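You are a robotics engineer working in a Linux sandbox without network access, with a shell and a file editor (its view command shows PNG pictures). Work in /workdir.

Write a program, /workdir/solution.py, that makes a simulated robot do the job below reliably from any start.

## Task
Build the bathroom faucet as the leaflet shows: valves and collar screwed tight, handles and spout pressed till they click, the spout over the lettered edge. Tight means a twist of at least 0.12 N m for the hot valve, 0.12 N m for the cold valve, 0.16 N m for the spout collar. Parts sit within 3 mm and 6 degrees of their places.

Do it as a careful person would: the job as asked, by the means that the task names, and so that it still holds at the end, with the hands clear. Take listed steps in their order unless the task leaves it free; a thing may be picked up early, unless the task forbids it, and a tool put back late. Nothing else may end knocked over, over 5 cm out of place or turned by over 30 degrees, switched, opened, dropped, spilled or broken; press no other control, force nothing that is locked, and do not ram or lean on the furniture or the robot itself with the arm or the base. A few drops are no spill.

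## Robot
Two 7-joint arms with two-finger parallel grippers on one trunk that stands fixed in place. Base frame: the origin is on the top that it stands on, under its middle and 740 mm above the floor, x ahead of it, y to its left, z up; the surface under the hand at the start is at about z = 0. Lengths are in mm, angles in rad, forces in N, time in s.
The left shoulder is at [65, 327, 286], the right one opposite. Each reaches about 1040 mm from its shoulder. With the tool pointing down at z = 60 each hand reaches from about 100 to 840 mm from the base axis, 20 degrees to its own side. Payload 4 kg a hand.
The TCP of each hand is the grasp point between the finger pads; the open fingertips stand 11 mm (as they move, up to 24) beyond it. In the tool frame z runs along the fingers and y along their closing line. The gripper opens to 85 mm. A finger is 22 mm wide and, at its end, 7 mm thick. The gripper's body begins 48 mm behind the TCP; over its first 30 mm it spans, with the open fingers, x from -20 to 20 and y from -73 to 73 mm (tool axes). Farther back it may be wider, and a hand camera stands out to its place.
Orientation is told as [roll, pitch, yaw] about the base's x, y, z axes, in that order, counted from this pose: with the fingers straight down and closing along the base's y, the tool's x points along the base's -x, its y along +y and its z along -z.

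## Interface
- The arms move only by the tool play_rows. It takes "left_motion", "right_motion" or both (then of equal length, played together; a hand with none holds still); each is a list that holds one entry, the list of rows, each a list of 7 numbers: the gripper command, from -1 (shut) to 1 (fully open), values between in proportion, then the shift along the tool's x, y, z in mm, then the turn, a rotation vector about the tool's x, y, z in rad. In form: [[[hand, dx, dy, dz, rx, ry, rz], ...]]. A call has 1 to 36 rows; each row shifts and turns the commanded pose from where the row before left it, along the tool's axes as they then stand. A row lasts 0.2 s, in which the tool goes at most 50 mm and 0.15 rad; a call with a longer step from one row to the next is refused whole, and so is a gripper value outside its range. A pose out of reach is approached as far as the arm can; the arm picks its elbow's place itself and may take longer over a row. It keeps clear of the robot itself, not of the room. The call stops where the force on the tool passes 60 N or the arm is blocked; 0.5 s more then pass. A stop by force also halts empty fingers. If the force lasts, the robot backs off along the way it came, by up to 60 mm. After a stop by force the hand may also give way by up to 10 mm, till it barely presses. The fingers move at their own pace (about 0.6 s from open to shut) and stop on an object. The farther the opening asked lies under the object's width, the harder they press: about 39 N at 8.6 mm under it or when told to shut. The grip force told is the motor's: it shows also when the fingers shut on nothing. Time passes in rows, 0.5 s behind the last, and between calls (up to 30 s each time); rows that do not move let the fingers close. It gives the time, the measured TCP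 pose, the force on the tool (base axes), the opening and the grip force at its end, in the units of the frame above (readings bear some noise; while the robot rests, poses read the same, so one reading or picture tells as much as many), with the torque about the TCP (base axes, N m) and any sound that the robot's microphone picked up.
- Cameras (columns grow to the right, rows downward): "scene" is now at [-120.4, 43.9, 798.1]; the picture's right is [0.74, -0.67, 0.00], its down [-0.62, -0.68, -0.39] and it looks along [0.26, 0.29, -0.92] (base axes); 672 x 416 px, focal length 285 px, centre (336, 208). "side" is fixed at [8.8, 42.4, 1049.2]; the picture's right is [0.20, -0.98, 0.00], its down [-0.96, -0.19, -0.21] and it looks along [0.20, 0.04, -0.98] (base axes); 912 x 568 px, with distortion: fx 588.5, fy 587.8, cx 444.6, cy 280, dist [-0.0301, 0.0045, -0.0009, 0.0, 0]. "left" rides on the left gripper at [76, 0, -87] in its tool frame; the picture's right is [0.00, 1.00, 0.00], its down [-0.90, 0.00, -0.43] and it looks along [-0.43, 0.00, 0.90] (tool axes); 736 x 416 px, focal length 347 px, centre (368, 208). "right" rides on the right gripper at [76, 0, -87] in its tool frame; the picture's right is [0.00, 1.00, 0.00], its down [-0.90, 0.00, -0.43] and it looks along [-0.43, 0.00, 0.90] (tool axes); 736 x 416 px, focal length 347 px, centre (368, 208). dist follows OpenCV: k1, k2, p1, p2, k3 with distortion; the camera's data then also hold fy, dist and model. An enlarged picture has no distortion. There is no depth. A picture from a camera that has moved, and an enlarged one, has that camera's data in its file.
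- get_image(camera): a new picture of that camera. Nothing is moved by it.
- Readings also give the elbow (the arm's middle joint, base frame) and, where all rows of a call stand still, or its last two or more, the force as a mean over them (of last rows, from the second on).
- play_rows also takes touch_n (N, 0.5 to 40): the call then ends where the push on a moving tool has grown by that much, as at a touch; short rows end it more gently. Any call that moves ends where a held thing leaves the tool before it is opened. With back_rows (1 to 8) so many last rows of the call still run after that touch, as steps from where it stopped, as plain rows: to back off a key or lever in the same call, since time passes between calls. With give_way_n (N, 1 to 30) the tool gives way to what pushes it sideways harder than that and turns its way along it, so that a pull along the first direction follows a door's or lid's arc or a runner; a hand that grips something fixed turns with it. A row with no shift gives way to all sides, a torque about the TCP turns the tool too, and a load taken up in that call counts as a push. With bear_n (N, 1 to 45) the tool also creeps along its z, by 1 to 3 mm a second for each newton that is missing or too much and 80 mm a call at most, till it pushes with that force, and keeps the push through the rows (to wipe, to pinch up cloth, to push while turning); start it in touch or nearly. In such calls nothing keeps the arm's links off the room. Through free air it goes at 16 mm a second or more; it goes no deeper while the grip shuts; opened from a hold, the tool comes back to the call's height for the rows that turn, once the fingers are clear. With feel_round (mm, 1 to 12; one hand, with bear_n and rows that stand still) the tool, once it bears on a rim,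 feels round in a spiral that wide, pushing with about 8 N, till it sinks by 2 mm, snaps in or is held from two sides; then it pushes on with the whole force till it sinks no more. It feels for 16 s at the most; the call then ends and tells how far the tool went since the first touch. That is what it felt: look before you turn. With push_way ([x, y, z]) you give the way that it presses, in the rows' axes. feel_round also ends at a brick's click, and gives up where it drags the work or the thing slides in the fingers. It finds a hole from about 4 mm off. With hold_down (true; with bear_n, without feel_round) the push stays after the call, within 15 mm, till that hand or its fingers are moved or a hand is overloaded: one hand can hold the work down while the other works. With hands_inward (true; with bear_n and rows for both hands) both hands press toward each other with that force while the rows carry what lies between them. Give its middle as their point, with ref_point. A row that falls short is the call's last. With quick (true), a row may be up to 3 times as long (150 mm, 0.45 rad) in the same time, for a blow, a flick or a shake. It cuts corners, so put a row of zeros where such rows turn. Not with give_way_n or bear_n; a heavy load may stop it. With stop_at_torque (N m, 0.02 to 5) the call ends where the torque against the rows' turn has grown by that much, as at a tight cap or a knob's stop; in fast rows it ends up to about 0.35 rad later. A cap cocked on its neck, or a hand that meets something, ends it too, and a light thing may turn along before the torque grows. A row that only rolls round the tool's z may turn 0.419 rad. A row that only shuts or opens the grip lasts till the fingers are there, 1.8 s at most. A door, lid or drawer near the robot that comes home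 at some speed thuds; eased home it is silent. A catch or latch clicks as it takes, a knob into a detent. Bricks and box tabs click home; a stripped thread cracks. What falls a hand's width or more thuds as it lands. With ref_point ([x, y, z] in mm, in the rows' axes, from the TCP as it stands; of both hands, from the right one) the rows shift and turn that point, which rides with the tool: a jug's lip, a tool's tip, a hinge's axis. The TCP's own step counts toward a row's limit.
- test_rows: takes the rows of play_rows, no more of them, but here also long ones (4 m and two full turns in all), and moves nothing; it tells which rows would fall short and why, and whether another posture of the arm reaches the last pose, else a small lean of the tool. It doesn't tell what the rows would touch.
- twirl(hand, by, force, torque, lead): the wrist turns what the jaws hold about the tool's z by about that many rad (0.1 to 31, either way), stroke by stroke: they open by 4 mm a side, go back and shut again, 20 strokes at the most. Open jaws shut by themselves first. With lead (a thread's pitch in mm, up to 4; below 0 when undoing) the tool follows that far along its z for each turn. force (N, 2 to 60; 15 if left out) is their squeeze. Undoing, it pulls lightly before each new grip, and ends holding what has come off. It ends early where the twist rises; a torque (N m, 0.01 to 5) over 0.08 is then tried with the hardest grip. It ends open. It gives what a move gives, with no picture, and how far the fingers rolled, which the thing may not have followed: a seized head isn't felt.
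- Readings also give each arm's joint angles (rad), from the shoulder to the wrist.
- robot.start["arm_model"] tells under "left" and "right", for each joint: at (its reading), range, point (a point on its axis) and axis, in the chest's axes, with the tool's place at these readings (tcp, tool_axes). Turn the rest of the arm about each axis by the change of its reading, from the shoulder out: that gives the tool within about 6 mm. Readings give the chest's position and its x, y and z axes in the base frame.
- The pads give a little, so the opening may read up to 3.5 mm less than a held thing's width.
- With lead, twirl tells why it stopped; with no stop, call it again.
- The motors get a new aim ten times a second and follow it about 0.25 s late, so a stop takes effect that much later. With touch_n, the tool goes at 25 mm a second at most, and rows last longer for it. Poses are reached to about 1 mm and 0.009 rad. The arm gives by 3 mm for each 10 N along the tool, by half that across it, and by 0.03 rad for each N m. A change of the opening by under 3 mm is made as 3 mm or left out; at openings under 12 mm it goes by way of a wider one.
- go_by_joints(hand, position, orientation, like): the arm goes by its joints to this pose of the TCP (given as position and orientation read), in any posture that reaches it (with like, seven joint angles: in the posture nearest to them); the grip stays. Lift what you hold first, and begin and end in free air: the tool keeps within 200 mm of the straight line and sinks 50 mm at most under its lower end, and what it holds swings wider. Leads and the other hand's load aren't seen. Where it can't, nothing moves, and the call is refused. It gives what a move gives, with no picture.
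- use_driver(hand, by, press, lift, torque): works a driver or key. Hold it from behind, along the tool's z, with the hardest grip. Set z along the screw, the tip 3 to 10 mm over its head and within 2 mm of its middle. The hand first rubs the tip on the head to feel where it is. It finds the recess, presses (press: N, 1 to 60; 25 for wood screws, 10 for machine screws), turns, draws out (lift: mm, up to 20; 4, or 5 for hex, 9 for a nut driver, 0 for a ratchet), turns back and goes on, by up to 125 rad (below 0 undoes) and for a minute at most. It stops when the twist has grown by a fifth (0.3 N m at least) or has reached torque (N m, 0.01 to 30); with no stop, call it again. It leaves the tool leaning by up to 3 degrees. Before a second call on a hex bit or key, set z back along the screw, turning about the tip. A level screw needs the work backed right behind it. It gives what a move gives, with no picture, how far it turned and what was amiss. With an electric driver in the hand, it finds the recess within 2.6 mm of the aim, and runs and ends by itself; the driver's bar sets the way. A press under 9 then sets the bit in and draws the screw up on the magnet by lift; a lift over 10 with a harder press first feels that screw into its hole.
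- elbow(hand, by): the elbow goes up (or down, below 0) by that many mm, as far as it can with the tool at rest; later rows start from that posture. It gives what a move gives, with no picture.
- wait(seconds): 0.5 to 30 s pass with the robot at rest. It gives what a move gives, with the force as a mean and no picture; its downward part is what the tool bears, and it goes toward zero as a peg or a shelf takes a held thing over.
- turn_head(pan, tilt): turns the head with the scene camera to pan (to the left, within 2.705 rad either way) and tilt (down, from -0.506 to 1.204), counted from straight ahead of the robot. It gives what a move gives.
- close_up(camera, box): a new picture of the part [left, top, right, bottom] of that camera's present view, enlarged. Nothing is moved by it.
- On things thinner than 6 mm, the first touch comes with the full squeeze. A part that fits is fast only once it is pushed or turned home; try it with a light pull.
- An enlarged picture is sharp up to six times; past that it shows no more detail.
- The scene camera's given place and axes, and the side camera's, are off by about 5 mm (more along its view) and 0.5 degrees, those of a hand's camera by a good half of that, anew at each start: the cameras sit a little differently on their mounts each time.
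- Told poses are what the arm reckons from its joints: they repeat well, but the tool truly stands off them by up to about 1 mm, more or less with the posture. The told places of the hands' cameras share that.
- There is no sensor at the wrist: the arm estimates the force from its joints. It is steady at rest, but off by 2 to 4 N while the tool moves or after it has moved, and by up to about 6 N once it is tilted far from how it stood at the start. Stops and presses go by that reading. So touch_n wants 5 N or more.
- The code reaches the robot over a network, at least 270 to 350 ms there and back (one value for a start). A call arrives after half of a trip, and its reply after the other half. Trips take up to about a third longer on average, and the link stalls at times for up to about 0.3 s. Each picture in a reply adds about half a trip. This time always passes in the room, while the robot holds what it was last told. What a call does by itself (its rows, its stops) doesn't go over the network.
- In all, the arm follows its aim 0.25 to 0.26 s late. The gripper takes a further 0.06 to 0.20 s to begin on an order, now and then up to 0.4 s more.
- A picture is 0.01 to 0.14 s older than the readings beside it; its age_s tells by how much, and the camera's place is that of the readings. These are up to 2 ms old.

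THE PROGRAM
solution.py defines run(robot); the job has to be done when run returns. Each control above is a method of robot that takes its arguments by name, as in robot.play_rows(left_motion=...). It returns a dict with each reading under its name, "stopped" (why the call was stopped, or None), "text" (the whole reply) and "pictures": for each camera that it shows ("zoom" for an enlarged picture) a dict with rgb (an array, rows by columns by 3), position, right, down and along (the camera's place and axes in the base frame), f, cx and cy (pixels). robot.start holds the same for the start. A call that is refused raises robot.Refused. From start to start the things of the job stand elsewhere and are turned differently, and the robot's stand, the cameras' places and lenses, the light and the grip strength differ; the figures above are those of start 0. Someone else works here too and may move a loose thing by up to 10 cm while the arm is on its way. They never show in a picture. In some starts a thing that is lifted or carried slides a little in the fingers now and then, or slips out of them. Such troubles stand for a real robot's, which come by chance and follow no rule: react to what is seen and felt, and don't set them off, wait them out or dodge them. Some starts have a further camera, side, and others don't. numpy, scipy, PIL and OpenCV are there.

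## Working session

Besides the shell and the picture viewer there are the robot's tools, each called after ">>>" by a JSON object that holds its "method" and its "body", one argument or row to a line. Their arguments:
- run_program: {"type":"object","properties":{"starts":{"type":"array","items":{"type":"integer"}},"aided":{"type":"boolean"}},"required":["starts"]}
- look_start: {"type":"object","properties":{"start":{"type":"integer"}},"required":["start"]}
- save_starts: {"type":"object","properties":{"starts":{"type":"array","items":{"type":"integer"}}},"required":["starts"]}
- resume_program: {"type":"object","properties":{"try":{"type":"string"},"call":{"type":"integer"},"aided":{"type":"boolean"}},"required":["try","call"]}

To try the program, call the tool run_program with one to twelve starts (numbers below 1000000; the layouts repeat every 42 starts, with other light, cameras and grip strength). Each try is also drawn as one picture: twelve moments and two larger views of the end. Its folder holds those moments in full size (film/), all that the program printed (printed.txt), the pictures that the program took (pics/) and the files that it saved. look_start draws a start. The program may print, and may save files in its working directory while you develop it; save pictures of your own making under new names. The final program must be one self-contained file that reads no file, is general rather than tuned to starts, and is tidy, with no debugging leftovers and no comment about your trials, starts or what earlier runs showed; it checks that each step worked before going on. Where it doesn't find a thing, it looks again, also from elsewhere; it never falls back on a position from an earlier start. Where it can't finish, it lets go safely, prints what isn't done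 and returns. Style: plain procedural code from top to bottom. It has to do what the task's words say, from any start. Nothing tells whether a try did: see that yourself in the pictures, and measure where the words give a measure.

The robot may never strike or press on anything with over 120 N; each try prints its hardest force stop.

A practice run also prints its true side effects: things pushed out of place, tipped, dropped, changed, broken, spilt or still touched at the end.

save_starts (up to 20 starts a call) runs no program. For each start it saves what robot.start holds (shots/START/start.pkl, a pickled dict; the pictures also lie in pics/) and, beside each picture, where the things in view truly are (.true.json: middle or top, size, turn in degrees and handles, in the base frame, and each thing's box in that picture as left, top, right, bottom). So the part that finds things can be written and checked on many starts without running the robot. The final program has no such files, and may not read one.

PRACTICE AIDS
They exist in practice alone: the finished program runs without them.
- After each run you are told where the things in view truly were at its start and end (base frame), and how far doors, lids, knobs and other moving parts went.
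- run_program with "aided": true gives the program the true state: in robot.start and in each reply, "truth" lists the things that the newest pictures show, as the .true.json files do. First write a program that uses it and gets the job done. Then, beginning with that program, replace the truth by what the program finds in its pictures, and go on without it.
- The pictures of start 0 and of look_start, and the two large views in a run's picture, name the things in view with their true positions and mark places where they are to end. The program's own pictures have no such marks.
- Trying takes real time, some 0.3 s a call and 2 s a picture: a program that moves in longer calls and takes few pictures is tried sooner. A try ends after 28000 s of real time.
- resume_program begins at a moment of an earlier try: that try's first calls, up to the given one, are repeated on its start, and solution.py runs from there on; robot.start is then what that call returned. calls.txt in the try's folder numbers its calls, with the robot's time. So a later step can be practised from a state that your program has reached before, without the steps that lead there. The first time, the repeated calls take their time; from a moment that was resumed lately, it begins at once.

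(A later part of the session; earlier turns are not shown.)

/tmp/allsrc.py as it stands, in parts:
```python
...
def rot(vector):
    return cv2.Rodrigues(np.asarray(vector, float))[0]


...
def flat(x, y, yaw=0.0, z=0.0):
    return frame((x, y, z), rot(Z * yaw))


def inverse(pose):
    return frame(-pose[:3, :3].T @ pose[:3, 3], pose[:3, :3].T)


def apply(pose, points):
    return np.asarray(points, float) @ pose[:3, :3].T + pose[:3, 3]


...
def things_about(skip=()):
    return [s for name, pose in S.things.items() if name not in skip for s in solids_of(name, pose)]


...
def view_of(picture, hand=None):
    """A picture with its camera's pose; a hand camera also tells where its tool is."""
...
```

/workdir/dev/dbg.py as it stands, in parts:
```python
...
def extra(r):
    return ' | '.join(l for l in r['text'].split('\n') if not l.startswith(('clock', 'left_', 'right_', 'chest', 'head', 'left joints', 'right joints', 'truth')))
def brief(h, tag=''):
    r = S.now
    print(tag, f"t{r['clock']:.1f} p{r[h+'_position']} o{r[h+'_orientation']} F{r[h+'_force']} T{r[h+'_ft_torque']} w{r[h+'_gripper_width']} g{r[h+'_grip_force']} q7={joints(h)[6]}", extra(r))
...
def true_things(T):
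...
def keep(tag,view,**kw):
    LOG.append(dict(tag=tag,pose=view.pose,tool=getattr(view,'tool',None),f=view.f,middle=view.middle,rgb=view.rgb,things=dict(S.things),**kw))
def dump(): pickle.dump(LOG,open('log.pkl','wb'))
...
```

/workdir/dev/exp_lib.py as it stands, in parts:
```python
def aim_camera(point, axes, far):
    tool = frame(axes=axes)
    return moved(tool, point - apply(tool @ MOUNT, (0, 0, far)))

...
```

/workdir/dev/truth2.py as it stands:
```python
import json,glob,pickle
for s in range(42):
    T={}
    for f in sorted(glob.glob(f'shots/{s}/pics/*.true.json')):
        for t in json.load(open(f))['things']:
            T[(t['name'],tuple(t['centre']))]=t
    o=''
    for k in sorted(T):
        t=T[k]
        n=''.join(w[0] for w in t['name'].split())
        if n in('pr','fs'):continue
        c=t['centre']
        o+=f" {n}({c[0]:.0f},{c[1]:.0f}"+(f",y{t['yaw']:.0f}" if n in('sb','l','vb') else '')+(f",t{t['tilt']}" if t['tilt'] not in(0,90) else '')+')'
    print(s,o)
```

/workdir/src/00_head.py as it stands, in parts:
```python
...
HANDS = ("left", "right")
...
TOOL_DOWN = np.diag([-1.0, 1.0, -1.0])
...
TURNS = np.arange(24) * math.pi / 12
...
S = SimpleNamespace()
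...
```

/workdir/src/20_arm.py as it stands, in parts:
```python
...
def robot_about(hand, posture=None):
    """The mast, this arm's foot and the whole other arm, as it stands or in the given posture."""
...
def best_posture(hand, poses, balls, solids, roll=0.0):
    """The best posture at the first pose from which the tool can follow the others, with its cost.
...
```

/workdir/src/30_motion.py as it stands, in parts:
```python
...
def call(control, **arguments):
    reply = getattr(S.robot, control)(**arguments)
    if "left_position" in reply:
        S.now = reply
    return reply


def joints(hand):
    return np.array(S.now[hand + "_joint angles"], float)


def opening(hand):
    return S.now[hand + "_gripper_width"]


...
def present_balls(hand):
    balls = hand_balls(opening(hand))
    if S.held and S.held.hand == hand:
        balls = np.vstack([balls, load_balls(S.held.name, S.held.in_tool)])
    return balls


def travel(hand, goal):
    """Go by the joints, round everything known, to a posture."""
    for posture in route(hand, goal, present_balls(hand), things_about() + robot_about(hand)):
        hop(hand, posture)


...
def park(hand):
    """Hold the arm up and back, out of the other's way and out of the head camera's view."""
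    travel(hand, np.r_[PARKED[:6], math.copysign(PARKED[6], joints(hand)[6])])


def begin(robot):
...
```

```bash
cd /workdir && cat src/30_motion.py src/40_sight.py
```

```text
# ---------------------------------------------------------------- moving

def call(control, **arguments):
    reply = getattr(S.robot, control)(**arguments)
    if "left_position" in reply:
        S.now = reply
    return reply


def joints(hand):
    return np.array(S.now[hand + "_joint angles"], float)


def opening(hand):
    return S.now[hand + "_gripper_width"]


def force(hand):
    return np.array(S.now[hand + "_force"], float)


def tool_pose(hand):
    return frame(S.now[hand + "_position"] + S.bias[hand],
                 Rotation.from_euler("xyz", S.now[hand + "_orientation"]).as_matrix() @ TOOL_DOWN)


def rows_through(hand, poses, step=45.0, turn=0.13):
    rows, at = [], S.aim[hand]
    for goal in poses:
        for pose in between(at, goal, step, turn):
            change = inverse(at) @ pose
            rows.append([S.grip[hand], *change[:3, 3].tolist(), *rotvec(change[:3, :3]).tolist()])
            at = pose
    return rows


def play(hand, rows, **options):
    """Play rows and keep track of the commanded pose; returns the last reply."""
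    for first in range(0, len(rows), 36):
        reply = call("play_rows", **{hand + "_motion": [rows[first:first + 36]]}, **options)
        for row in rows[first:first + 36]:
            S.aim[hand] = S.aim[hand] @ frame(row[1:4], rot(row[4:]))
        far, angle = gap(S.aim[hand], tool_pose(hand))
        if reply["stopped"] or "bear_n" in options or far > 6 or angle > 0.06:
            S.aim[hand] = tool_pose(hand)
        if reply["stopped"]:
            break
    return reply


def glide(hand, *poses, step=45.0, turn=0.13, **options):
    """Move the tool straight through the poses."""
    return play(hand, rows_through(hand, poses, step, turn), **options)


def set_opening(hand, width):
    S.grip[hand] = float(np.clip(2 * width / FULL_WIDTH - 1, -1, 1))
    return play(hand, [[S.grip[hand], 0, 0, 0, 0, 0, 0]])


def present_balls(hand):
    balls = hand_balls(opening(hand))
    if S.held and S.held.hand == hand:
        balls = np.vstack([balls, load_balls(S.held.name, S.held.in_tool)])
    return balls


def travel(hand, goal):
    """Go by the joints, round everything known, to a posture."""
    for posture in route(hand, goal, present_balls(hand), things_about() + robot_about(hand)):
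        hop(hand, posture)


def hop(hand, posture, splits=3):
    start = joints(hand)
    if np.abs(posture - start).max() < 0.004:
        return
    way = forward(hand, joint_line(start, posture, 0.1))[0]
    tcp = way[:, :3, 3]
    bulge = np.linalg.norm(tcp - np.linspace(tcp[0], tcp[-1], len(tcp)), axis=1).max()
    if not splits or (bulge < 130 and tcp[:, 2].min() > min(tcp[0, 2], tcp[-1, 2]) - 35):
        try:
            reply = call("go_by_joints", hand=hand, position=tcp[-1].tolist(), like=posture.tolist(),
                         orientation=Rotation.from_matrix(way[-1, :3, :3] @ TOOL_DOWN).as_euler("xyz").tolist())
        except S.robot.Refused as refusal:
            if not splits:
                raise Trouble(f"the {hand} arm can't go there: {refusal}")
        else:
            S.aim[hand] = tool_pose(hand) if reply["stopped"] else way[-1]
            if reply["stopped"]:
                raise Trouble(f"the {hand} arm was stopped: {reply['stopped']}")
            return
    hop(hand, (start + posture) / 2, splits - 1)
    hop(hand, posture, splits - 1)


def park(hand):
    """Hold the arm up and back, out of the other's way and out of the head camera's view."""
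    travel(hand, np.r_[PARKED[:6], math.copysign(PARKED[6], joints(hand)[6])])


def begin(robot):
    S.robot, S.now, S.held, S.things = robot, robot.start, None, {}
    S.random = np.random.default_rng(0)
    S.arms = {hand: arm_model(hand) for hand in HANDS}
    S.posts = placed(np.eye(4), [(0, 0, -50, 720, 33, 33, 33)]
                     + [(*arm.shoulder[:2], -50, 290, 54, 54, 54) for arm in S.arms.values()])
    S.bias = {hand: np.zeros(3) for hand in HANDS}
    S.mount = {hand: MOUNT for hand in HANDS}
    S.aim = {hand: tool_pose(hand) for hand in HANDS}
    S.grip = {hand: 1.0 for hand in HANDS}


# ---------------------------------------------------------------- pictures and outlines

def view_of(picture, hand=None):
    """A picture with its camera's pose; a hand camera also tells where its tool is."""
    axes = Rotation.from_matrix(np.c_[picture["right"], picture["down"], picture["along"]]).as_matrix()
    view = SimpleNamespace(pose=frame(picture["position"], axes), f=picture["f"], rgb=picture["rgb"],
                           middle=np.array([picture["cx"], picture["cy"]]) - 0.5,
                           soft=cv2.GaussianBlur(picture["rgb"].astype(np.float32), (0, 0), 0.9))
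    if hand:
        view.tool = view.pose @ inverse(MOUNT)
        view.pose = view.tool @ S.mount[hand]
    return view


def project(view, points):
    seen = (points - view.pose[:3, 3]) @ view.pose[:3, :3]
    return view.middle + view.f * seen[..., :2] / np.maximum(seen[..., 2:], 1.0)


def rays(view, pixels):
    seen = (np.asarray(pixels, float) - view.middle) / view.f
    return unit(np.concatenate([seen, np.ones_like(seen[..., :1])], -1) @ view.pose[:3, :3].T)


def in_picture(view, pixels, margin=3):
    return ((pixels > margin) & (pixels < np.array(view.rgb.shape[1::-1]) - 1 - margin)).all(-1)


def snap(hand, point, radius):
    """An enlarged picture from the hand's camera that shows a ball about a point."""
    lens = S.robot.start["pictures"][hand]
    size = np.array(lens["rgb"].shape[1::-1], float)
    seen = apply(inverse(tool_pose(hand) @ S.mount[hand]), point)
    depth = max(seen[2], 40)
    half = size / 2 * np.clip(2 * radius * lens["f"] / depth / size[1], 1 / 6, 1)
    middle = np.clip((lens["cx"], lens["cy"]) + lens["f"] * seen[:2] / depth, half, size - half)
    reply = call("close_up", camera=hand, box=np.r_[middle - half, middle + half].tolist())
    view = view_of(reply["pictures"]["zoom"], hand)
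    S.bias[hand] = view.tool[:3, 3] - S.now[hand + "_position"]
    S.aim[hand] = view.tool
    return view


def ring(middle, radius, axes=(X, Y), span=2 * math.pi, step=2.2):
    count = max(12, int(radius * span / step))
    a = span * (np.arange(count)[:, None] + 0.5) / count
    return (middle + radius * (np.cos(a) * axes[0] + np.sin(a) * axes[1]), np.cos(a) * axes[1] - np.sin(a) * axes[0])


def line(a, b, step=2.2):
    a, b = np.array(a, float), np.array(b, float)
    count = max(2, int(np.linalg.norm(b - a) / step))
    return a + (b - a) * (np.arange(count)[:, None] + 0.5) / count, np.tile(unit(b - a), (count, 1))


def oblong(x0, x1, y0, y1, z, step=4.0):
    corners = [(x0, y0, z), (x1, y0, z), (x1, y1, z), (x0, y1, z)]
    return [line(corners[k - 1], corners[k], step) for k in range(4)]


def tube(curve, radius, eye):
    """The two edges of a round bar along a curve, as they show from the eye."""
    points, along = curve
    across = unit(np.cross(along, eye - points))
    toward = np.cross(across, along)
    share = np.minimum(radius / ((eye - points) * toward).sum(1, keepdims=True), 0.9)
    return [(points + radius * (share * toward + s * np.sqrt(1 - share ** 2) * across), along) for s in (1, -1)]


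def outline(kind, eye):
    """Points and tangents along a thing's edges in its own frame, as seen from the eye."""
    curves = [ring((x, y, z), r) for x, y, z, r in RIMS.get(kind, ())]
    for x, y, z0, z1, r in WALLS.get(kind, ()):
        curves += tube(line((x, y, z0), (x, y, z1)), r, eye)
    if kind == "plate":
        curves += oblong(-56, -36, 50, 100, 18.2) + oblong(-56, -36, -100, -50, 18.2)
    if kind == "spout":
        curves += tube(ring((35, 0, 103.7), 35, (X, Z), math.pi, 3), 7.9, eye)
    if kind.endswith("block"):
        _, _, _, top, hx, hy, _ = SOLIDS[kind][0]
        curves += oblong(-hx, hx, -hy, hy, top)
    return np.vstack([c[0] for c in curves]), np.vstack([c[1] for c in curves])


def unhidden(points, eye, solids):
    """Which points the eye sees past the solids."""
    steps = np.array([1.2, 2.5, 4.5, 7, 10, 14, 19, 25, 32, 40, 50, 62, 76, 92])[:, None, None]
    return distance(solids, points + steps * unit(eye - points)).min(0) > -0.45


def finger_solids(tool, width):
    tip = fingertip(width)
    return placed(tool, [(0, s * (width / 2 + dy), tip - z0, tip - z1, hx, hy, 0) for s in (1, -1)
                         for dy, z0, z1, hx, hy in ((3.7, 40, 0, 12, 4.2), (14, 75, 36, 19, 15))])


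def find_edges(view, points, tangents, reach):
    """For each model point: the nearest edge across its curve, the normal there, a weight, and pixels per mm."""
    pixels = project(view, points)
    along = unit(project(view, points + 0.2 * tangents) - pixels)
    normal = along[:, ::-1] * (1, -1)
    scale = view.f / np.maximum((points - view.pose[:3, 3]) @ view.pose[:3, 2], 1)
    most = int(np.clip(reach * np.median(scale), 3, 80)) + 1
    steps = np.arange(-most - 1, most + 2)
    profile = 0
    for aside in (-1.5, 0, 1.5):
        at = (pixels[:, None] + steps[:, None] * normal[:, None] + aside * along[:, None]).astype(np.float32)
        profile = profile + cv2.remap(view.soft, at, None, cv2.INTER_LINEAR, borderMode=cv2.BORDER_REPLICATE) / 3
    slope = np.linalg.norm(profile[:, 2:] - profile[:, :-2], axis=2) / 2
    peaks = (slope[:, 1:-1] >= slope[:, 2:]) & (slope[:, 1:-1] >= slope[:, :-2])
    merit = peaks * np.sqrt(slope[:, 1:-1]) * np.exp(-0.5 * (steps[2:-2] / (0.7 * most)) ** 2)
    best, each = merit.argmax(1) + 1, np.arange(len(points))
    a, b, c = slope[each, best - 1], slope[each, best], slope[each, best + 1]
    offset = np.clip(steps[1:-1][best] + 0.5 * (a - c) / np.minimum(a - 2 * b + c, -1e-6), -most, most)
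    weight = in_picture(view, pixels) * (merit.max(1) > 0) * np.clip((b - 1.5) / 5, 0, 1)
    return pixels + normal * offset[:, None], normal, weight, scale


def nudge(x):
    return frame(x[:3], rot(x[3:6]))


def fit(name, views, pose, spread, reaches=(3, 2, 1.2, 0.8, 0.5), screens=(), mount_spread=None):
    """Lay a thing's outline on the edges in the views.

    The pose may change by about `spread` (shift along and turn about the base axes); with mount_spread the
    camera may move on its mount too.  Gives the pose, the share of the outline that lies on edges, and the
    camera's move."""
    kind = kind_of(name)
    spread = np.r_[spread, np.zeros(6) if mount_spread is None else mount_spread]
    free, x = np.flatnonzero(spread), np.zeros(12)
    pivot = apply(pose, (0, 0, GRIPS[kind].height if kind in GRIPS else 30))

    def state(x):
        return (moved(turned(pose, x[3:6], pivot), x[:3]),
                [SimpleNamespace(**{**vars(view), "pose": view.pose @ nudge(x[6:])}) for view in views])

    def misses(x):
        now, cameras = state(x)
        return np.concatenate([((project(camera, apply(now, points)) - at) * normal).sum(1) / scale
                               for camera, (points, at, normal, _, scale) in zip(cameras, matches)])

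    for reach in reaches:
        now, cameras = state(x)
        matches = []
        for camera in cameras:
            eye = camera.pose[:3, 3]
            points, tangents = outline(kind, apply(inverse(now), eye))
            seen = unhidden(apply(now, points), eye, solids_of(name, now) + list(screens))
            seen &= in_picture(camera, project(camera, apply(now, points)))
            seen[0] |= not seen.any()
            points, tangents = points[seen], tangents[seen]
            matches.append((points, *find_edges(camera, apply(now, points), tangents @ now[:3, :3].T, reach)))
        miss, sure = misses(x), np.concatenate([match[3] for match in matches])
        slopes = np.stack([(misses(x + 1e-3 * spread[k] * np.eye(12)[k]) - miss) * 1e3 for k in free], 1)
        step = np.zeros(len(free))
        for tight in (1, 0.6, 0.4, 0.3, 0.3):
            weight = sure / (1 + ((miss + slopes @ step) / (tight * reach)) ** 2) ** 2 / (0.4 * reach + 0.3) ** 2
            step = -np.linalg.solve(slopes.T @ (slopes * weight[:, None]) + np.eye(len(free)),
                                    slopes.T @ (weight * miss) + x[free] / spread[free])
        x[free] += step * spread[free]
    close = np.abs(miss + slopes @ step) < 0.3 + 0.25 / np.concatenate([match[4] for match in matches])
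    S.trace = [(camera, apply(state(x)[0], match[0])) for camera, match in zip(state(x)[1], matches)]  # DEBUG
    return SimpleNamespace(pose=state(x)[0], match=(close * sure).sum() / max(len(sure), 30), mount=nudge(x[6:]))
```

```bash
cd /workdir && cat src/50_plan.py dev/dbg.py dev/exp_lib.py dev/exp_d.py dev/offline.py dev/build.sh
```

```text
# ---------------------------------------------------------------- choosing grasps and rests

def backed(pose, by=HOVER):
    return pose @ frame((0, 0, -by))


def grasp_of(pose, grip, closing, lean):
    """The tool pose that holds the part, closing along a level direction and leaning about it."""
    axis = pose[:3, 2]
    axes = rot(closing * lean) @ np.c_[np.cross(closing, -Z), closing, -Z]
    tip = apply(pose, (0, 0, grip.height)) + 10 * axes[:, 2]
    tip += Z * max(0, 2.2 - tip[2] + 11 * abs(axes[2, 0]))
    tip += axis * max(0, grip.lowest - (tip - pose[:3, 3]) @ axis + 11 * abs(axes[:, 0] @ axis))
    return frame(tip - fingertip(grip.width) * axes[:, 2], axes)


def in_grasp(name, pose, tool):
    """The part in the tool frame; a round part is given the turn that puts its y along the closing line."""
    held = inverse(tool) @ pose
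    return held if name == "spout" or abs(held[1, 2]) > 0.5 else held @ flat(0, 0, heading(held[1, :2]) - math.pi / 2)


def stance(hand, paths, balls, solids, roll=0.0):
    """The best of several tool paths for one hand, with its posture and cost, or None."""
    paths = np.array(paths).reshape(-1, 2, 4, 4)
    paths = paths[in_reach(hand, paths).all(1)]
    if not len(paths):
        return None
    free = np.minimum(tool_clearance(paths[:, 0], balls, solids), tool_clearance(paths[:, 1], balls, solids))
    reach = paths[:, 1, :3, 3] - S.arms[hand].wrist * paths[:, 1, :3, 2] - S.arms[hand].shoulder
    facing = (paths[:, 1, :3, 0] * unit(reach * (1, 1, 0))).sum(1)
    costs = 1 / (1 + np.maximum(free, 0)) + 0.1 * np.abs(facing) + np.abs(np.linalg.norm(reach, axis=1) - 500) / 500
    found = []
    for k in [k for k in np.argsort(costs) if free[k] > 0][:16]:
        best = best_posture(hand, paths[k], balls, solids, roll)
        if best:
            found.append(SimpleNamespace(hand=hand, above=paths[k, 0], at=paths[k, 1], posture=best[0],
                                         cost=costs[k] + best[1]))
        if len(found) == 3:
            break
    return min(found, key=lambda f: f.cost, default=None)


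def surroundings(hand, name):
    return things_about([name]) + robot_about(hand, PARKED)


def picks(name, pose, most_slant, leans=LEANS, roll=0.0, grip=None):
    """The ways to take the part where it is, with the tool at most this far off the part's axis."""
    grip = grip or GRIPS[kind_of(name)]
    if abs(pose[2, 2]) < 0.9:
        level = pose[:3, 2] * (1, 1, 0) if grip.endwise else np.cross(pose[:3, 2], Z)
        groups = [[unit(level)], [-unit(level)]]
    elif name == "spout":
        groups = [[s * unit(pose[:3, 1] * (1, 1, 0))] for s in (1, -1)]
    else:
        groups = [[rot(Z * a) @ Y for a in TURNS]]
    solids = {hand: surroundings(hand, name) for hand in HANDS}
    for lean in leans:
        for closings in groups:
            tools = [grasp_of(pose, grip, closing, lean) for closing in closings]
            slant = angle_between(pose[:3, 2], -tools[0][:3, 2])
            for hand in HANDS if slant < most_slant else ():
                pick = stance(hand, [[backed(tool), tool] for tool in tools], hand_balls(grip.width + JAW_ROOM),
                              solids[hand], roll)
                if pick:
                    pick.in_tool, pick.grip = in_grasp(name, pose, pick.at), grip
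                    pick.cost += 2 * lean ** 2
                    yield pick


def set_down(name, pick, poses, roll=0.0):
    """The best way to bring the part, held as in this pick, down to one of the poses, or None."""
    tools = [tool for tool in np.array(poses) @ inverse(pick.in_tool) if tool[2, 2] < -0.3]
    place = stance(pick.hand, [[moved(tool, Z * DROP), tool] for tool in tools],
                   hand_balls(pick.grip.width + JAW_ROOM), surroundings(pick.hand, name), roll)
    if place:
        place.cost += 2 * angle_between(place.at[:3, 2], -Z) ** 2
    return place


def spun(name, pose):
    """The poses that are all the same for this part."""
    return [pose] if name == "spout" else [pose @ flat(0, 0, a) for a in TURNS]


def rests(name):
    """Poses on free table where the part can be put down to be taken anew; each as a list of equals."""
    spots = apply(S.things["plate"], [(x, y, 20) for x in range(-240, 321, 30) for y in range(-390, 391, 30)])
    room = distance(things_about([name]) + robot_about("left", PARKED), spots)
    reach = np.array([np.abs(np.linalg.norm(spots - arm.shoulder, axis=1) - 500) for arm in S.arms.values()])
    chosen = []
    for k in np.argsort(reach.min(0) / 4 + reach.max(0) / 8 - np.minimum(room, 90)):
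        if room[k] > 45 and len(chosen) < 5 and all(np.linalg.norm(spots[k] - c) > 100 for c in chosen):
            chosen.append(spots[k])
    grip = GRIPS[kind_of(name)]
    for x, y, _ in chosen if grip.stands else ():
        yield spun(name, flat(x, y))
    sides = [rot(X * math.pi / 2), rot(X * -math.pi / 2)] if name == "spout" else [rot(Y * math.pi / 2)]
    for x, y, _ in chosen:
        for yaw in TURNS[::2]:
            for side in sides:
                lying = flat(x, y, yaw, grip.width / 2) @ frame(axes=side) @ frame((0, 0, -grip.height))
                yield [lying] if name == "spout" else [lying, lying @ flat(0, 0, math.pi)]


def plan(name, pose, goal, stops):
    """A pick and a set-down from which the part reaches its goal with so many rests on the table, or None."""
    if stops:
        options = list(picks(name, pose, math.pi + 1))
        for spare in SPARE_GRIPS if kind_of(name) == "valve" else ():
            options = options or list(picks(name, pose, math.pi + 1, grip=spare))
        targets = rests(name) if options else ()
    else:
        options, targets = picks(name, pose, GRIPS[kind_of(name)].slant), [spun(name, goal)]
    for poses in targets:
        if stops and not (any(((np.array(poses) @ inverse(p.in_tool))[:, 2, 2] < -0.55).any() for p in options)
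                          and plan(name, poses[0], goal, stops - 1)):
            continue
        ways = []
        for pick in options:
            place = set_down(name, pick, poses)
            if place:
                ways.append(SimpleNamespace(pick=pick, place=place, poses=poses, last=not stops))
            if len(ways) == (8 if kind_of(name) == "valve" else 2):
                break
        if ways:
            return min(ways, key=lambda way: way.pick.cost + way.place.cost)
    return None


import pickle
np.set_printoptions(precision=2, suppress=True, linewidth=170)
def extra(r):
    return ' | '.join(l for l in r['text'].split('\n') if not l.startswith(('clock', 'left_', 'right_', 'chest', 'head', 'left joints', 'right joints', 'truth')))
def brief(h, tag=''):
    r = S.now
    print(tag, f"t{r['clock']:.1f} p{r[h+'_position']} o{r[h+'_orientation']} F{r[h+'_force']} T{r[h+'_ft_torque']} w{r[h+'_gripper_width']} g{r[h+'_grip_force']} q7={joints(h)[6]}", extra(r))
def truth(name):
    return [t for t in S.robot.get_image(camera='scene')['truth'] if t['name'] == name]
def true_things(T):
    things = {}
    for t in T:
        n, c, yaw = t['name'], np.array(t['centre']), math.radians(t['yaw'])
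        if n.endswith('valve'):
            tl = math.radians(t['tilt']); a = np.array([math.sin(yaw)*math.sin(tl), -math.cos(yaw)*math.sin(tl), math.cos(tl)])
            yy = unit(np.cross(Z, a)) if tl > .1 else Y; things[n] = frame(c - 26*a - [0, 0, .5], np.c_[np.cross(yy, a), yy, a])
        elif n == 'valve cover': things['second cover' if 'first cover' in things else 'first cover'] = flat(*c[:2])
        elif n.endswith('handle'): things[n.split()[0] + ' handle'] = flat(*c[:2])
        elif n == 'spout collar': things['collar'] = flat(*c[:2])
        elif n == 'plug rod': things['rod'] = flat(*c[:2], 0, 4)
        elif n == 'faucet spout': things['spout'] = flat(*c[:2], yaw - math.pi/2, 5.5) @ frame((-37, 0, 0), rot(Y*.035))
        elif n == 'leaflet': things[n] = flat(*c[:2], yaw + math.pi/2) @ frame((-96, 0, 0))
        else: things[n] = flat(*c[:2], yaw + math.pi/2)
    if 'valve block' in things:
        things['plate'] = things['valve block'] @ frame((40, -235, 0)); things['wall'] = things['plate'] @ frame((470, 0, 0))
    return things
def draw_trace(k=1):
    out=[]
    for v,P in S.trace:
        im=cv2.resize(np.ascontiguousarray(v.rgb[...,::-1]),None,fx=k,fy=k,interpolation=cv2.INTER_CUBIC)
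        for u in (project(v,P)+.5)*k-.5:
            if abs(u).max()<1e4: cv2.circle(im,(int(u[0]*16),int(u[1]*16)),14,(255,0,255),-1,cv2.LINE_AA,4)
        out.append(im)
    return out
LOG=[]
def keep(tag,view,**kw):
    LOG.append(dict(tag=tag,pose=view.pose,tool=getattr(view,'tool',None),f=view.f,middle=view.middle,rgb=view.rgb,things=dict(S.things),**kw))
def dump(): pickle.dump(LOG,open('log.pkl','wb'))
def show(tag):
    S.shown=getattr(S,'shown',0)+1
    for i,im in enumerate(draw_trace()): cv2.imwrite(f'fit{S.shown:03d}_{tag.replace(" ","_")}_{i}.jpg',im)
def ps(P): return f"{P[:3,3]} z{P[:3,2]*1000} yaw{heading(P[:3,0]):.3f}"


def aim_camera(point, axes, far):
    tool = frame(axes=axes)
    return moved(tool, point - apply(tool @ MOUNT, (0, 0, far)))

def use(hand):
    other = HANDS[hand == "left"]
    if np.abs(joints(other) - PARKED)[:6].max() > 0.1:
        park(other)

def calibrate(hand):
    views = []
    point = apply(S.things['plate'], (-10, 0, 40))
    solids = things_about() + robot_about(hand)
    found = []
    for yaw in TURNS[::2]:
        best = None
        for tip in (0, .3, -.3, .5):
            tool = aim_camera(point, rot(Z * yaw) @ rot(Y * tip) @ TOOL_DOWN, 270)
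            best = best_posture(hand, [tool], present_balls(hand), solids)
            if best: found.append((yaw, best[0])); break
    found.sort(key=lambda f: f[1][6])
    print('cal', len(found))
    for k in np.linspace(0, len(found) - 1, 4).round().astype(int):
        travel(hand, found[k][1])
        views.append(snap(hand, point, 95))
    best = None
    f = fit('plate', views, S.things['plate'], (4, 4, 0, 0, 0, .02), (5, 4, 3, 2, 1.2, .8, .5, .5), mount_spread=(3, 3, 5, .006, .006, .006))
    S.things['plate'] = f.pose; S.mount[hand] = S.mount[hand] @ f.mount
    print('mount', hand, f.mount[:3, 3], rotvec(f.mount[:3, :3]) * 1000, f.match, ps(f.pose), S.now['clock']); show('cal')

def look_at(hand, name, radius=45, spread=(3,3,.7,0,0,0)):
    pose = S.things[name]
    v = snap(hand, apply(pose, (0, 0, GRIPS[kind_of(name)].height)), radius); keep('pick ' + name, v)
    f = fit(name, [v], pose, spread, screens=things_about([name]) + finger_solids(v.tool, opening(hand)))
    print('see', name, ps(f.pose), 'd', f.pose[:3, 3] - pose[:3, 3], round(f.match, 2)); show(name)
    return f.pose

def take(name, pick):
    hand = pick.hand
    use(hand)
    if hand not in S.done: calibrate(hand); S.done.add(hand)
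    set_opening(hand, pick.grip.width + JAW_ROOM)
    travel(hand, pick.posture)
    old = S.things[name]
    new = look_at(hand, name, spread=(3, 3, .7, 0, 0, .05 if name.endswith('valve') else 0))
    at = new @ inverse(old) @ pick.at
    glide(hand, backed(at, 25))
    r = glide(hand, at, touch_n=10)
    brief(hand, 'at')
    set_opening(hand, 0); brief(hand, 'grip')
    S.held = SimpleNamespace(hand=hand, name=name, grip=pick.grip, in_tool=in_grasp(name, new, tool_pose(hand)))
    del S.things[name]
    glide(hand, moved(at, Z * 60)); brief(hand, 'lift')
    v = snap(hand, apply(S.aim[hand] @ S.held.in_tool, (0, 0, GRIPS[kind_of(name)].height)), 40); keep('held ' + name, v, in_tool=S.held.in_tool)
    f = fit(name, [v], v.tool @ S.held.in_tool, (1, 1, 1, .03, .03, .03), screens=finger_solids(v.tool, opening(hand)))
    print('held', ps(S.held.in_tool), '->', ps(inverse(v.tool) @ f.pose), f.match); show('held')

def over(name, goal, above):
    hand = S.held.hand
    place = set_down(name, S.held, spun(name, goal))
    travel(hand, place.posture)
    glide(hand, moved(place.at, Z * above))
    v = snap(hand, goal[:3, 3], 75); keep('over ' + name, v)
    old = S.things['plate']
    f = fit('plate', [v], old, (2, 2, 1, 0, 0, .005), screens=finger_solids(v.tool, opening(hand)) + solids_of(name, v.tool @ S.held.in_tool) + things_about(['plate']))
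    print('plate', ps(f.pose), f.match); show('plate')
    return f.pose @ inverse(old) @ place.at


def where(name):
    print('   TRUE', [(t['centre'], t['yaw'], t['tilt'], t['foot_top_z']) for t in truth(name)])

def refresh():
    T = {}
    for cam in ('scene', 'side'):
        for t in S.robot.get_image(camera=cam)['truth']: T[(t['name'], tuple(t['centre']))] = t
    new = true_things(T.values())
    for n in new:
        if n in S.loose and 'cover' not in n and np.linalg.norm(new[n][:3, 3] - S.things[n][:3, 3]) > 5: print('MOVED', n); S.things[n] = new[n]

def bring(name, xyz, sink, feel=0, bear=10):
    refresh(); S.loose.discard(name)
    goal = S.things['plate'] @ flat(xyz[0], xyz[1], math.pi * (name == 'spout'), xyz[2])
    way = plan(name, S.things[name], goal, 0)
    hand = way.pick.hand
    take(name, way.pick)
    goal = S.things['plate'] @ flat(xyz[0], xyz[1], math.pi * (name == 'spout'), xyz[2])
    at = over(name, goal, 15)
    glide(hand, moved(at, Z * 3))
    r = glide(hand, moved(at, Z * -sink), touch_n=6); brief(hand, 'touch')
    here(name)
    keep('in ' + name, snap(hand, goal[:3, 3], 50))
    return hand

def here(name):
    print('   ', name, ps(inverse(S.things['plate']) @ tool_pose(S.held.hand) @ S.held.in_tool))

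def let(hand, name):
    S.things[name] = tool_pose(hand) @ S.held.in_tool; w = S.held.grip.width; S.held = None
    set_opening(hand, w + 10)
    glide(hand, backed(S.aim[hand], 60))
    keep('left ' + name, snap(hand, apply(S.things[name], (0, 0, 20)), 50))

def tz(hand): return S.now[hand + '_ft_torque'][2]

def curve(hand, n, step=.02):
    set_opening(hand, 0); o = [(0, tz(hand))]; y0 = S.now[hand + '_orientation'][2]
    for k in range(n):
        r = play(hand, [[-1, 0, 0, 0, 0, 0, step]]); o.append((round(wrap(y0 - S.now[hand + '_orientation'][2]), 3), tz(hand)))
        if extra(r): print(k, extra(r))
    print('curve', o)

def run(robot):
    begin(robot); S.done = set()
    T = {(t['name'], tuple(t['centre'])): t for t in robot.start['truth']}
    S.things = true_things(T.values()); S.loose = set(S.things) - {'plate', 'wall'}
    try:
        name = 'collar'
        hand = bring(name, (0, 0, 60), 20); where('spout collar')
        set_opening(hand, 46); mid = S.aim[hand]
        glide(hand, backed(mid, 30))
        a = wrap(heading(mid[:3, 1]) - heading(S.things['plate'][:3, 1])); a = wrap(2 * a) / 2
        mid = mid @ flat(0, 0, a, -4)
        glide(hand, backed(mid, 30) @ flat(0, 0, -.8)); glide(hand, mid @ flat(0, 0, -.8), touch_n=8); brief(hand, 'ready')
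        y0 = S.now[hand + '_orientation'][2]
        for k in range(24):
            r = call('twirl', hand=hand, by=1.6, force=15, torque=.35, lead=2)
            S.grip[hand] = 2 * opening(hand) / FULL_WIDTH - 1; S.aim[hand] = tool_pose(hand)
            if 'twist' in r['text']: break
            play(hand, [[S.grip[hand], 0, 0, 0, 0, 0, wrap(r[hand + '_orientation'][2] - y0) / 4]] * 4)
        brief(hand, k); where('spout collar')
        let(hand, name)
        hand = bring('rod', (38, 0, 68), 58); where('plug rod'); let(hand, 'rod'); where('plug rod')
        hand = bring('spout', (0, 0, 64), 40); where('faucet spout')
        for b in (10, 15, 20, 25, 30, 35, 40, 45):
            r = play(hand, [[-1, 0, 0, 0, 0, 0, 0]] * 8, bear_n=b, give_way_n=2); brief(hand, f'bear {b}'); here('spout')
            if 'heard' in r['text']: break
        let(hand, 'spout'); where('faucet spout')
    finally:
        dump()
import sys,pickle,json,glob,types,time
sys.path.insert(0,'/workdir/dev')
src=''.join(open(f).read() for f in sorted(glob.glob('/workdir/src/*.py')))+open('/workdir/dev/dbg.py').read()
open('/tmp/allsrc.py','w').write(src)
exec(compile(src,'/tmp/allsrc.py','exec'))
from mont import mont
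def load_start(s):
    r=types.SimpleNamespace(start=pickle.load(open(f'/workdir/shots/{s}/start.pkl','rb')),Refused=KeyError)
    begin(r);T={}
    for f in sorted(glob.glob(f'/workdir/shots/{s}/pics/*.true.json')):
        for t in json.load(open(f))['things']: T[(t['name'],tuple(t['centre']))]=t
    return r,true_things(T.values())
#!/bin/bash
# usage: build.sh [extra files]
cd /workdir; cat src/*.py "$@" > solution.py; python3 -m py_compile solution.py
```

```bash
cd /workdir && python3 dev/truth2.py | head -60; ls view | head -50; ls shots/0 shots/0/pics
```

```text
0  cfh(334,183) hfh(166,-127) hv(363,355) l(528,207,y-90) sb(263,-37,y-79) sc(282,412) vb(162,465,y-90) vc(117,139) vc(291,535)
1  cfh(150,-107) cv(150,286) hfh(386,117) hv(426,358) l(657,17,y-89) sb(433,-136,y-70) sc(410,211) vb(262,315,y-90) vc(129,128) vc(443,292)
2  cfh(112,-61) cv(378,250) hfh(457,148) hv(165,125) l(610,51,y-92) sb(355,-167,y-59) sc(370,368) vb(262,315,y-90) vc(94,235) vc(191,251)
3  cfh(741,-164) cv(65,105) hfh(381,131) hv(271,-180) l(446,295,y-7) sb(621,-9,y-22) sc(137,-15) vb(135,-88,y0) vc(141,129) vc(221,76)
4  cfh(737,-193) cv(221,42) hfh(447,-189) hv(591,108) l(578,264,y4) sb(723,3,y-18) sc(372,-179) vb(235,-88,y0) vc(193,123) vc(435,84)
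5  cfh(64,186) cv(144,308) hfh(435,80) hv(377,155,t66) l(613,229,y-97) sb(290,-45,y-85) sc(443,488) vb(262,415,y-90) vc(150,177) vc(414,307)
6  cfh(132,-232) cv(394,47) hfh(216,127) hv(94,40) l(641,91,y-83) sb(360,-188,y-64) sc(414,138) vb(262,315,y-90) vc(402,232) vc(446,443)
7  cfh(208,155) cv(374,52,t63) hfh(155,-54) hv(419,154) l(643,113,y-96) sb(328,-179,y-107) sc(152,373) vb(262,315,y-90) vc(409,234) vc(479,-38)
8  cfh(173,8) cv(148,513) hfh(419,191) hv(366,394) l(630,235,y-90) sb(394,-28,y-79) sc(401,301) vb(262,465,y-90) vc(372,525) vc(520,550)
9  cfh(260,-95) cv(122,255) hfh(469,172) hv(408,332) l(628,282,y-89) sb(416,-63,y-91) sc(449,435) vb(262,465,y-90) vc(159,556) vc(395,548)
10  cfh(480,5) cv(217,-20) hfh(240,-254) hv(395,385) l(661,82,y-90) sb(370,-156,y-64) sc(168,186) vb(262,315,y-90) vc(377,236) vc(436,74)
11  cfh(375,76) cv(165,115) hfh(53,124) hv(163,201) l(584,169,y-84) sb(211,-82,y-70) sc(339,417) vb(212,365,y-90) vc(290,325) vc(350,168)
12  cfh(100,45) cv(379,230) hfh(445,272) l(597,339,y-88) sb(317,31,y-97) sc(334,499) vb(212,515,y-90) vc(134,430) vc(367,396)
13  cfh(123,-151) cv(397,161) hfh(163,3) hv(417,59) l(641,71,y-95) sb(367,-251,y-72) sc(414,-126) vc(143,228) vc(345,269)
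14  cfh(415,-84) cv(221,-58) hfh(165,-171) hv(388,135) l(625,26,y-78) sb(285,-264,y-83) sc(430,-7) vc(74,222) vc(164,76)
15  cfh(403,197) cv(454,389) hfh(214,235) hv(352,447) l(635,316,y-92) sb(447,17,y-76) sc(419,283) vb(262,515,y-90) vc(174,389) vc(374,560)
16  cfh(208,7) cv(180,368) hfh(314,12) hv(172,280) l(623,174,y-84) sb(423,60,y-105) sc(358,512) vb(262,465,y-90) vc(313,617) vc(432,448)
17  cfh(401,-133) cv(364,398) hfh(112,-166) hv(106,20) l(548,195,y-87) sb(294,-73,y-84) sc(358,262) vb(212,365,y-90) vc(121,204) vc(376,194)
18  cfh(308,47) cv(305,230) hfh(321,117) hv(282,394) l(539,166,y-90) sb(185,-2,y-122) sc(69,453) vb(162,465,y-90) vc(43,237) vc(311,512)
19  cfh(485,-47) cv(187,252) hfh(388,193) hv(88,212) l(644,266,y-95) sb(367,-22,y-110) sc(395,498) vb(262,465,y-90) vc(419,300) vc(425,412)
20  cfh(162,182) cv(246,556) hfh(415,-152) hv(364,445) l(645,140,y-88) sb(297,-34,y-85) sc(364,513) vb(262,415,y-90) vc(160,297) vc(402,34)
21  cfh(116,-36) cv(264,83) hfh(9,199) hv(11,433) l(519,260,y-92) sb(328,-45,y-117) sc(338,304) vb(212,465,y-90) vc(245,612) vc(367,584)
22  cfh(368,28) cv(283,160) hfh(135,26) hv(350,190) l(537,236,y-86) sb(266,-47,y-98) sc(297,295) vc(293,441) vc(347,551)
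23  cfh(491,75) cv(332,514) hfh(118,-47) hv(184,196) l(634,189,y-88) sb(317,4,y-87) sc(433,588) vb(262,515,y-90) vc(173,482) vc(445,521)
24  cfh(132,-127) cv(389,246) hfh(113,195) hv(314,345) l(554,241,y-91) sb(302,8,y-118) sc(357,459) vb(162,415,y-90) vc(244,524) vc(293,265)
25  cfh(309,-146) cv(387,296) hfh(76,132) hv(338,452) l(618,140,y-101) sb(281,-22,y-81) sc(532,450) vb(262,465,y-90) vc(418,122) vc(435,410)
26  cfh(218,-34) cv(182,294) hfh(194,-186) hv(221,184) l(640,133,y-88) sb(420,-156,y-130) sc(392,226) vb(262,315,y-90) vc(403,30) vc(465,275)
27  cfh(201,-33) cv(163,122) hfh(190,47) hv(84,177) l(642,138,y-87) sb(318,-164,y-77) sc(478,358) vb(262,315,y-90) vc(199,197) vc(388,295)
28  cfh(405,137) cv(439,425) hfh(128,134) hv(186,297) l(621,164,y-80) sb(268,-108,y-122) sc(404,248) vb(262,415,y-90) vc(345,543) vc(386,357)
29  cfh(114,-107) cv(379,210) hfh(227,-286) hv(435,165) l(665,-9,y-89) sb(378,-272,y-100) sc(423,361) vc(174,216) vc(407,-79)
30  cfh(104,-225) cv(219,41) hfh(234,-176) hv(522,157) l(608,-134,y-80) sb(343,-294,y-98) sc(140,62) vb(262,215,y-90) vc(56,130) vc(385,369)
31  cfh(81,-113) cv(215,106) hfh(261,-274) hv(441,407) l(617,112,y-89) sb(339,-140,y-93) sc(428,268) vc(67,134) vc(442,74)
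32  cfh(30,-175) cv(429,247) hfh(167,-107) hv(421,-93) l(617,24,y-82) sb(374,-278,y-73) sc(383,119) vc(57,159) vc(127,43)
33  cfh(385,-163) cv(92,29) hfh(144,115) hv(28,102) l(589,133,y-91) sb(240,-258,y-62) sc(392,315) vb(212,265,y-90) vc(86,241) vc(306,293)
34  cfh(214,274) hfh(238,-16) hv(385,478) l(636,367,y-99) sb(435,40,y-88) sc(449,257) vb(262,515,y-90) vc(416,175) vc(461,328)
35  cfh(70,-197) cv(395,224) hfh(280,-301) hv(391,-11) l(648,183,y-89) sb(422,-140,y-109) sc(404,332) vb(262,315,y-90) vc(334,305) vc(395,77)
36  cfh(209,189) cv(163,255) hfh(169,38) hv(523,542) l(624,225,y-87) sb(408,-50,y-62) sc(447,438) vb(262,465,y-90) vc(162,325) vc(393,249)
37  cfh(416,313) cv(356,397) hfh(476,-122) hv(147,500) l(638,154,y-95) sb(410,18,y-63) sc(162,371) vb(262,465,y-90) vc(276,600) vc(382,492)
38  cfh(406,-170) cv(342,-65) hfh(90,-175) hv(357,16) l(574,-51,y-88) sb(366,-339,y-60) sc(291,331) vc(62,211) vc(346,168)
39  cfh(207,64) cv(156,128) hfh(455,37) l(648,129,y-94) sb(367,-119,y-96) sc(346,420) vb(262,415,y-90) vc(159,315) vc(493,271)
40  cfh(228,-90) cv(285,485) hfh(181,216) hv(545,375) l(623,68,y-96) sb(318,-217,y-73) sc(464,76) vb(262,315,y-90) vc(199,59) vc(366,315)
41  cfh(789,-226) cv(319,-72) hfh(585,65) hv(479,79) l(446,291,y1) sb(683,-53,y24) sc(270,-189) vb(235,-88,y0) vc(355,-221) vc(466,-139)
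a.png
b.png
shots/0:
pics
start.pkl

shots/0/pics:
000_left.json
000_left.png
000_left.true.json
000_right.json
000_right.png
000_right.true.json
000_scene.json
000_scene.png
000_scene.true.json
000_side.json
000_side.png
000_side.true.json
```

View /workdir/start0/pics/000_scene.png

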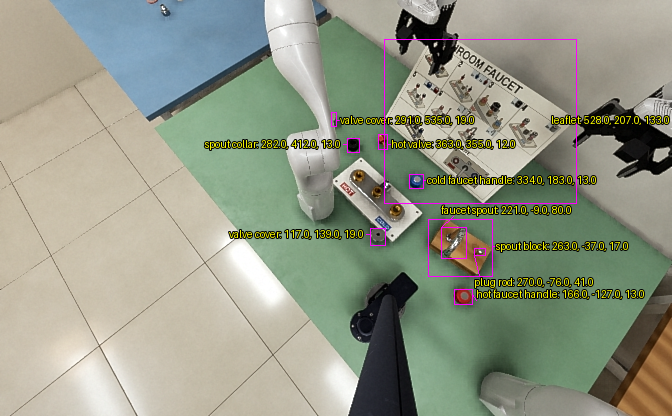

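View /workdir/start0/pics/000_side.png

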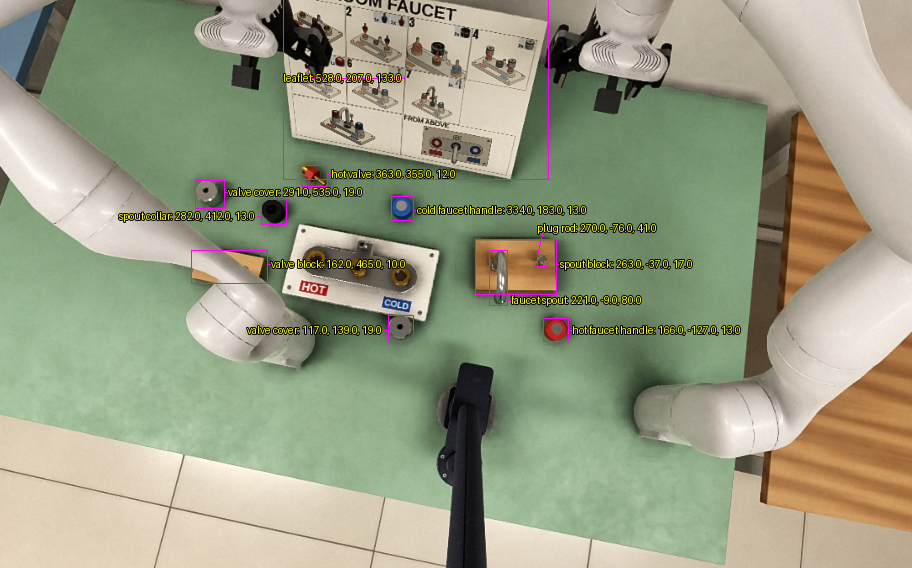

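```bash
cd /workdir && cat > dev/exp_e.py <<'EOF'


def zoom(camera, lens, point, radius):
    size = np.array(lens["rgb"].shape[1::-1], float)
    v = view_of(lens)
    seen = apply(inverse(v.pose), point)
    depth = max(seen[2], 40)
    half = size / 2 * np.clip(2 * radius * lens["f"] / depth / size[1], 1 / 6, 1)
    middle = np.clip((lens["cx"], lens["cy"]) + lens["f"] * seen[:2] / depth, half, size - half)
    r = call("close_up", camera=camera, box=np.r_[middle - half, middle + half].tolist())
    note(r)
    return view_of(r["pictures"]["zoom"])

TT = {}
def note(r):
    for t in r.get('truth', []): TT[(t['name'], tuple(t['centre']))] = t

def kp(tag, v): keep(tag, v, q={h: joints(h) for h in HANDS}, w={h: opening(h) for h in HANDS})

def run(robot):
    begin(robot); note(robot.start)
    S.things = true_things(TT.values())
    lens = robot.start['pictures']['scene']
    kp('start', view_of(lens))
    if 'plate' not in S.things:
        r = robot.turn_head(pan=.8, tilt=1.1); note(r); note(robot.get_image(camera='scene'))
        for h in HANDS: note(robot.get_image(camera=h))
        S.things = true_things(TT.values())
    if 'plate' not in S.things:
        S.things['plate'] = flat(280, 100)
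    P = S.things['plate']
    kp('plate0', zoom('scene', lens, P[:3, 3], 170))
    try:
        for h in HANDS: park(h); brief(h, 'parked')
        r = call('turn_head', pan=0.0, tilt=1.15); print(list(r['pictures']), extra(r))
        r = call('get_image', camera='scene'); note(r); lens = r['pictures']['scene']; kp('head', view_of(lens))
        for x in (-150, 150):
            for y in (-400, 0, 400):
                kp(f'tile', zoom('scene', lens, apply(P, (x, y, 0)), 210))
        S.things = {**S.things, **true_things(TT.values())}
        for hand, spots in (('left', [(150, 520), (380, 420), (200, 150)]), ('right', [(400, -80), (150, -130)])):
            for x, y in spots:
                point = np.array([x, y, 0.]); solids = things_about() + robot_about(hand); found = []
                for tip in (.44, 0.1, .75):
                    for yaw in TURNS[::3]:
                        tool = aim_camera(point, rot(Z * yaw) @ TOOL_DOWN @ rot(Y * tip), 370)
                        best = best_posture(hand, [tool], present_balls(hand), solids)
                        if best: found.append(best)
                    if found: break
                if not found: print('no view', x, y); continue
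                travel(hand, min(found, key=lambda f: f[1])[0])
                r = call('get_image', camera=hand); note(r); kp('hand ' + hand, view_of(r['pictures'][hand], hand))
            park(hand)
    finally:
        dump(); pickle.dump((list(TT.values()), {k: v for k, v in robot.start.items() if k != 'pictures'}), open('truth.pkl', 'wb'))
        print('clock', S.now['clock'])
EOF
dev/build.sh dev/dbg.py dev/exp_lib.py dev/exp_e.py
```

```text
(no output)
```

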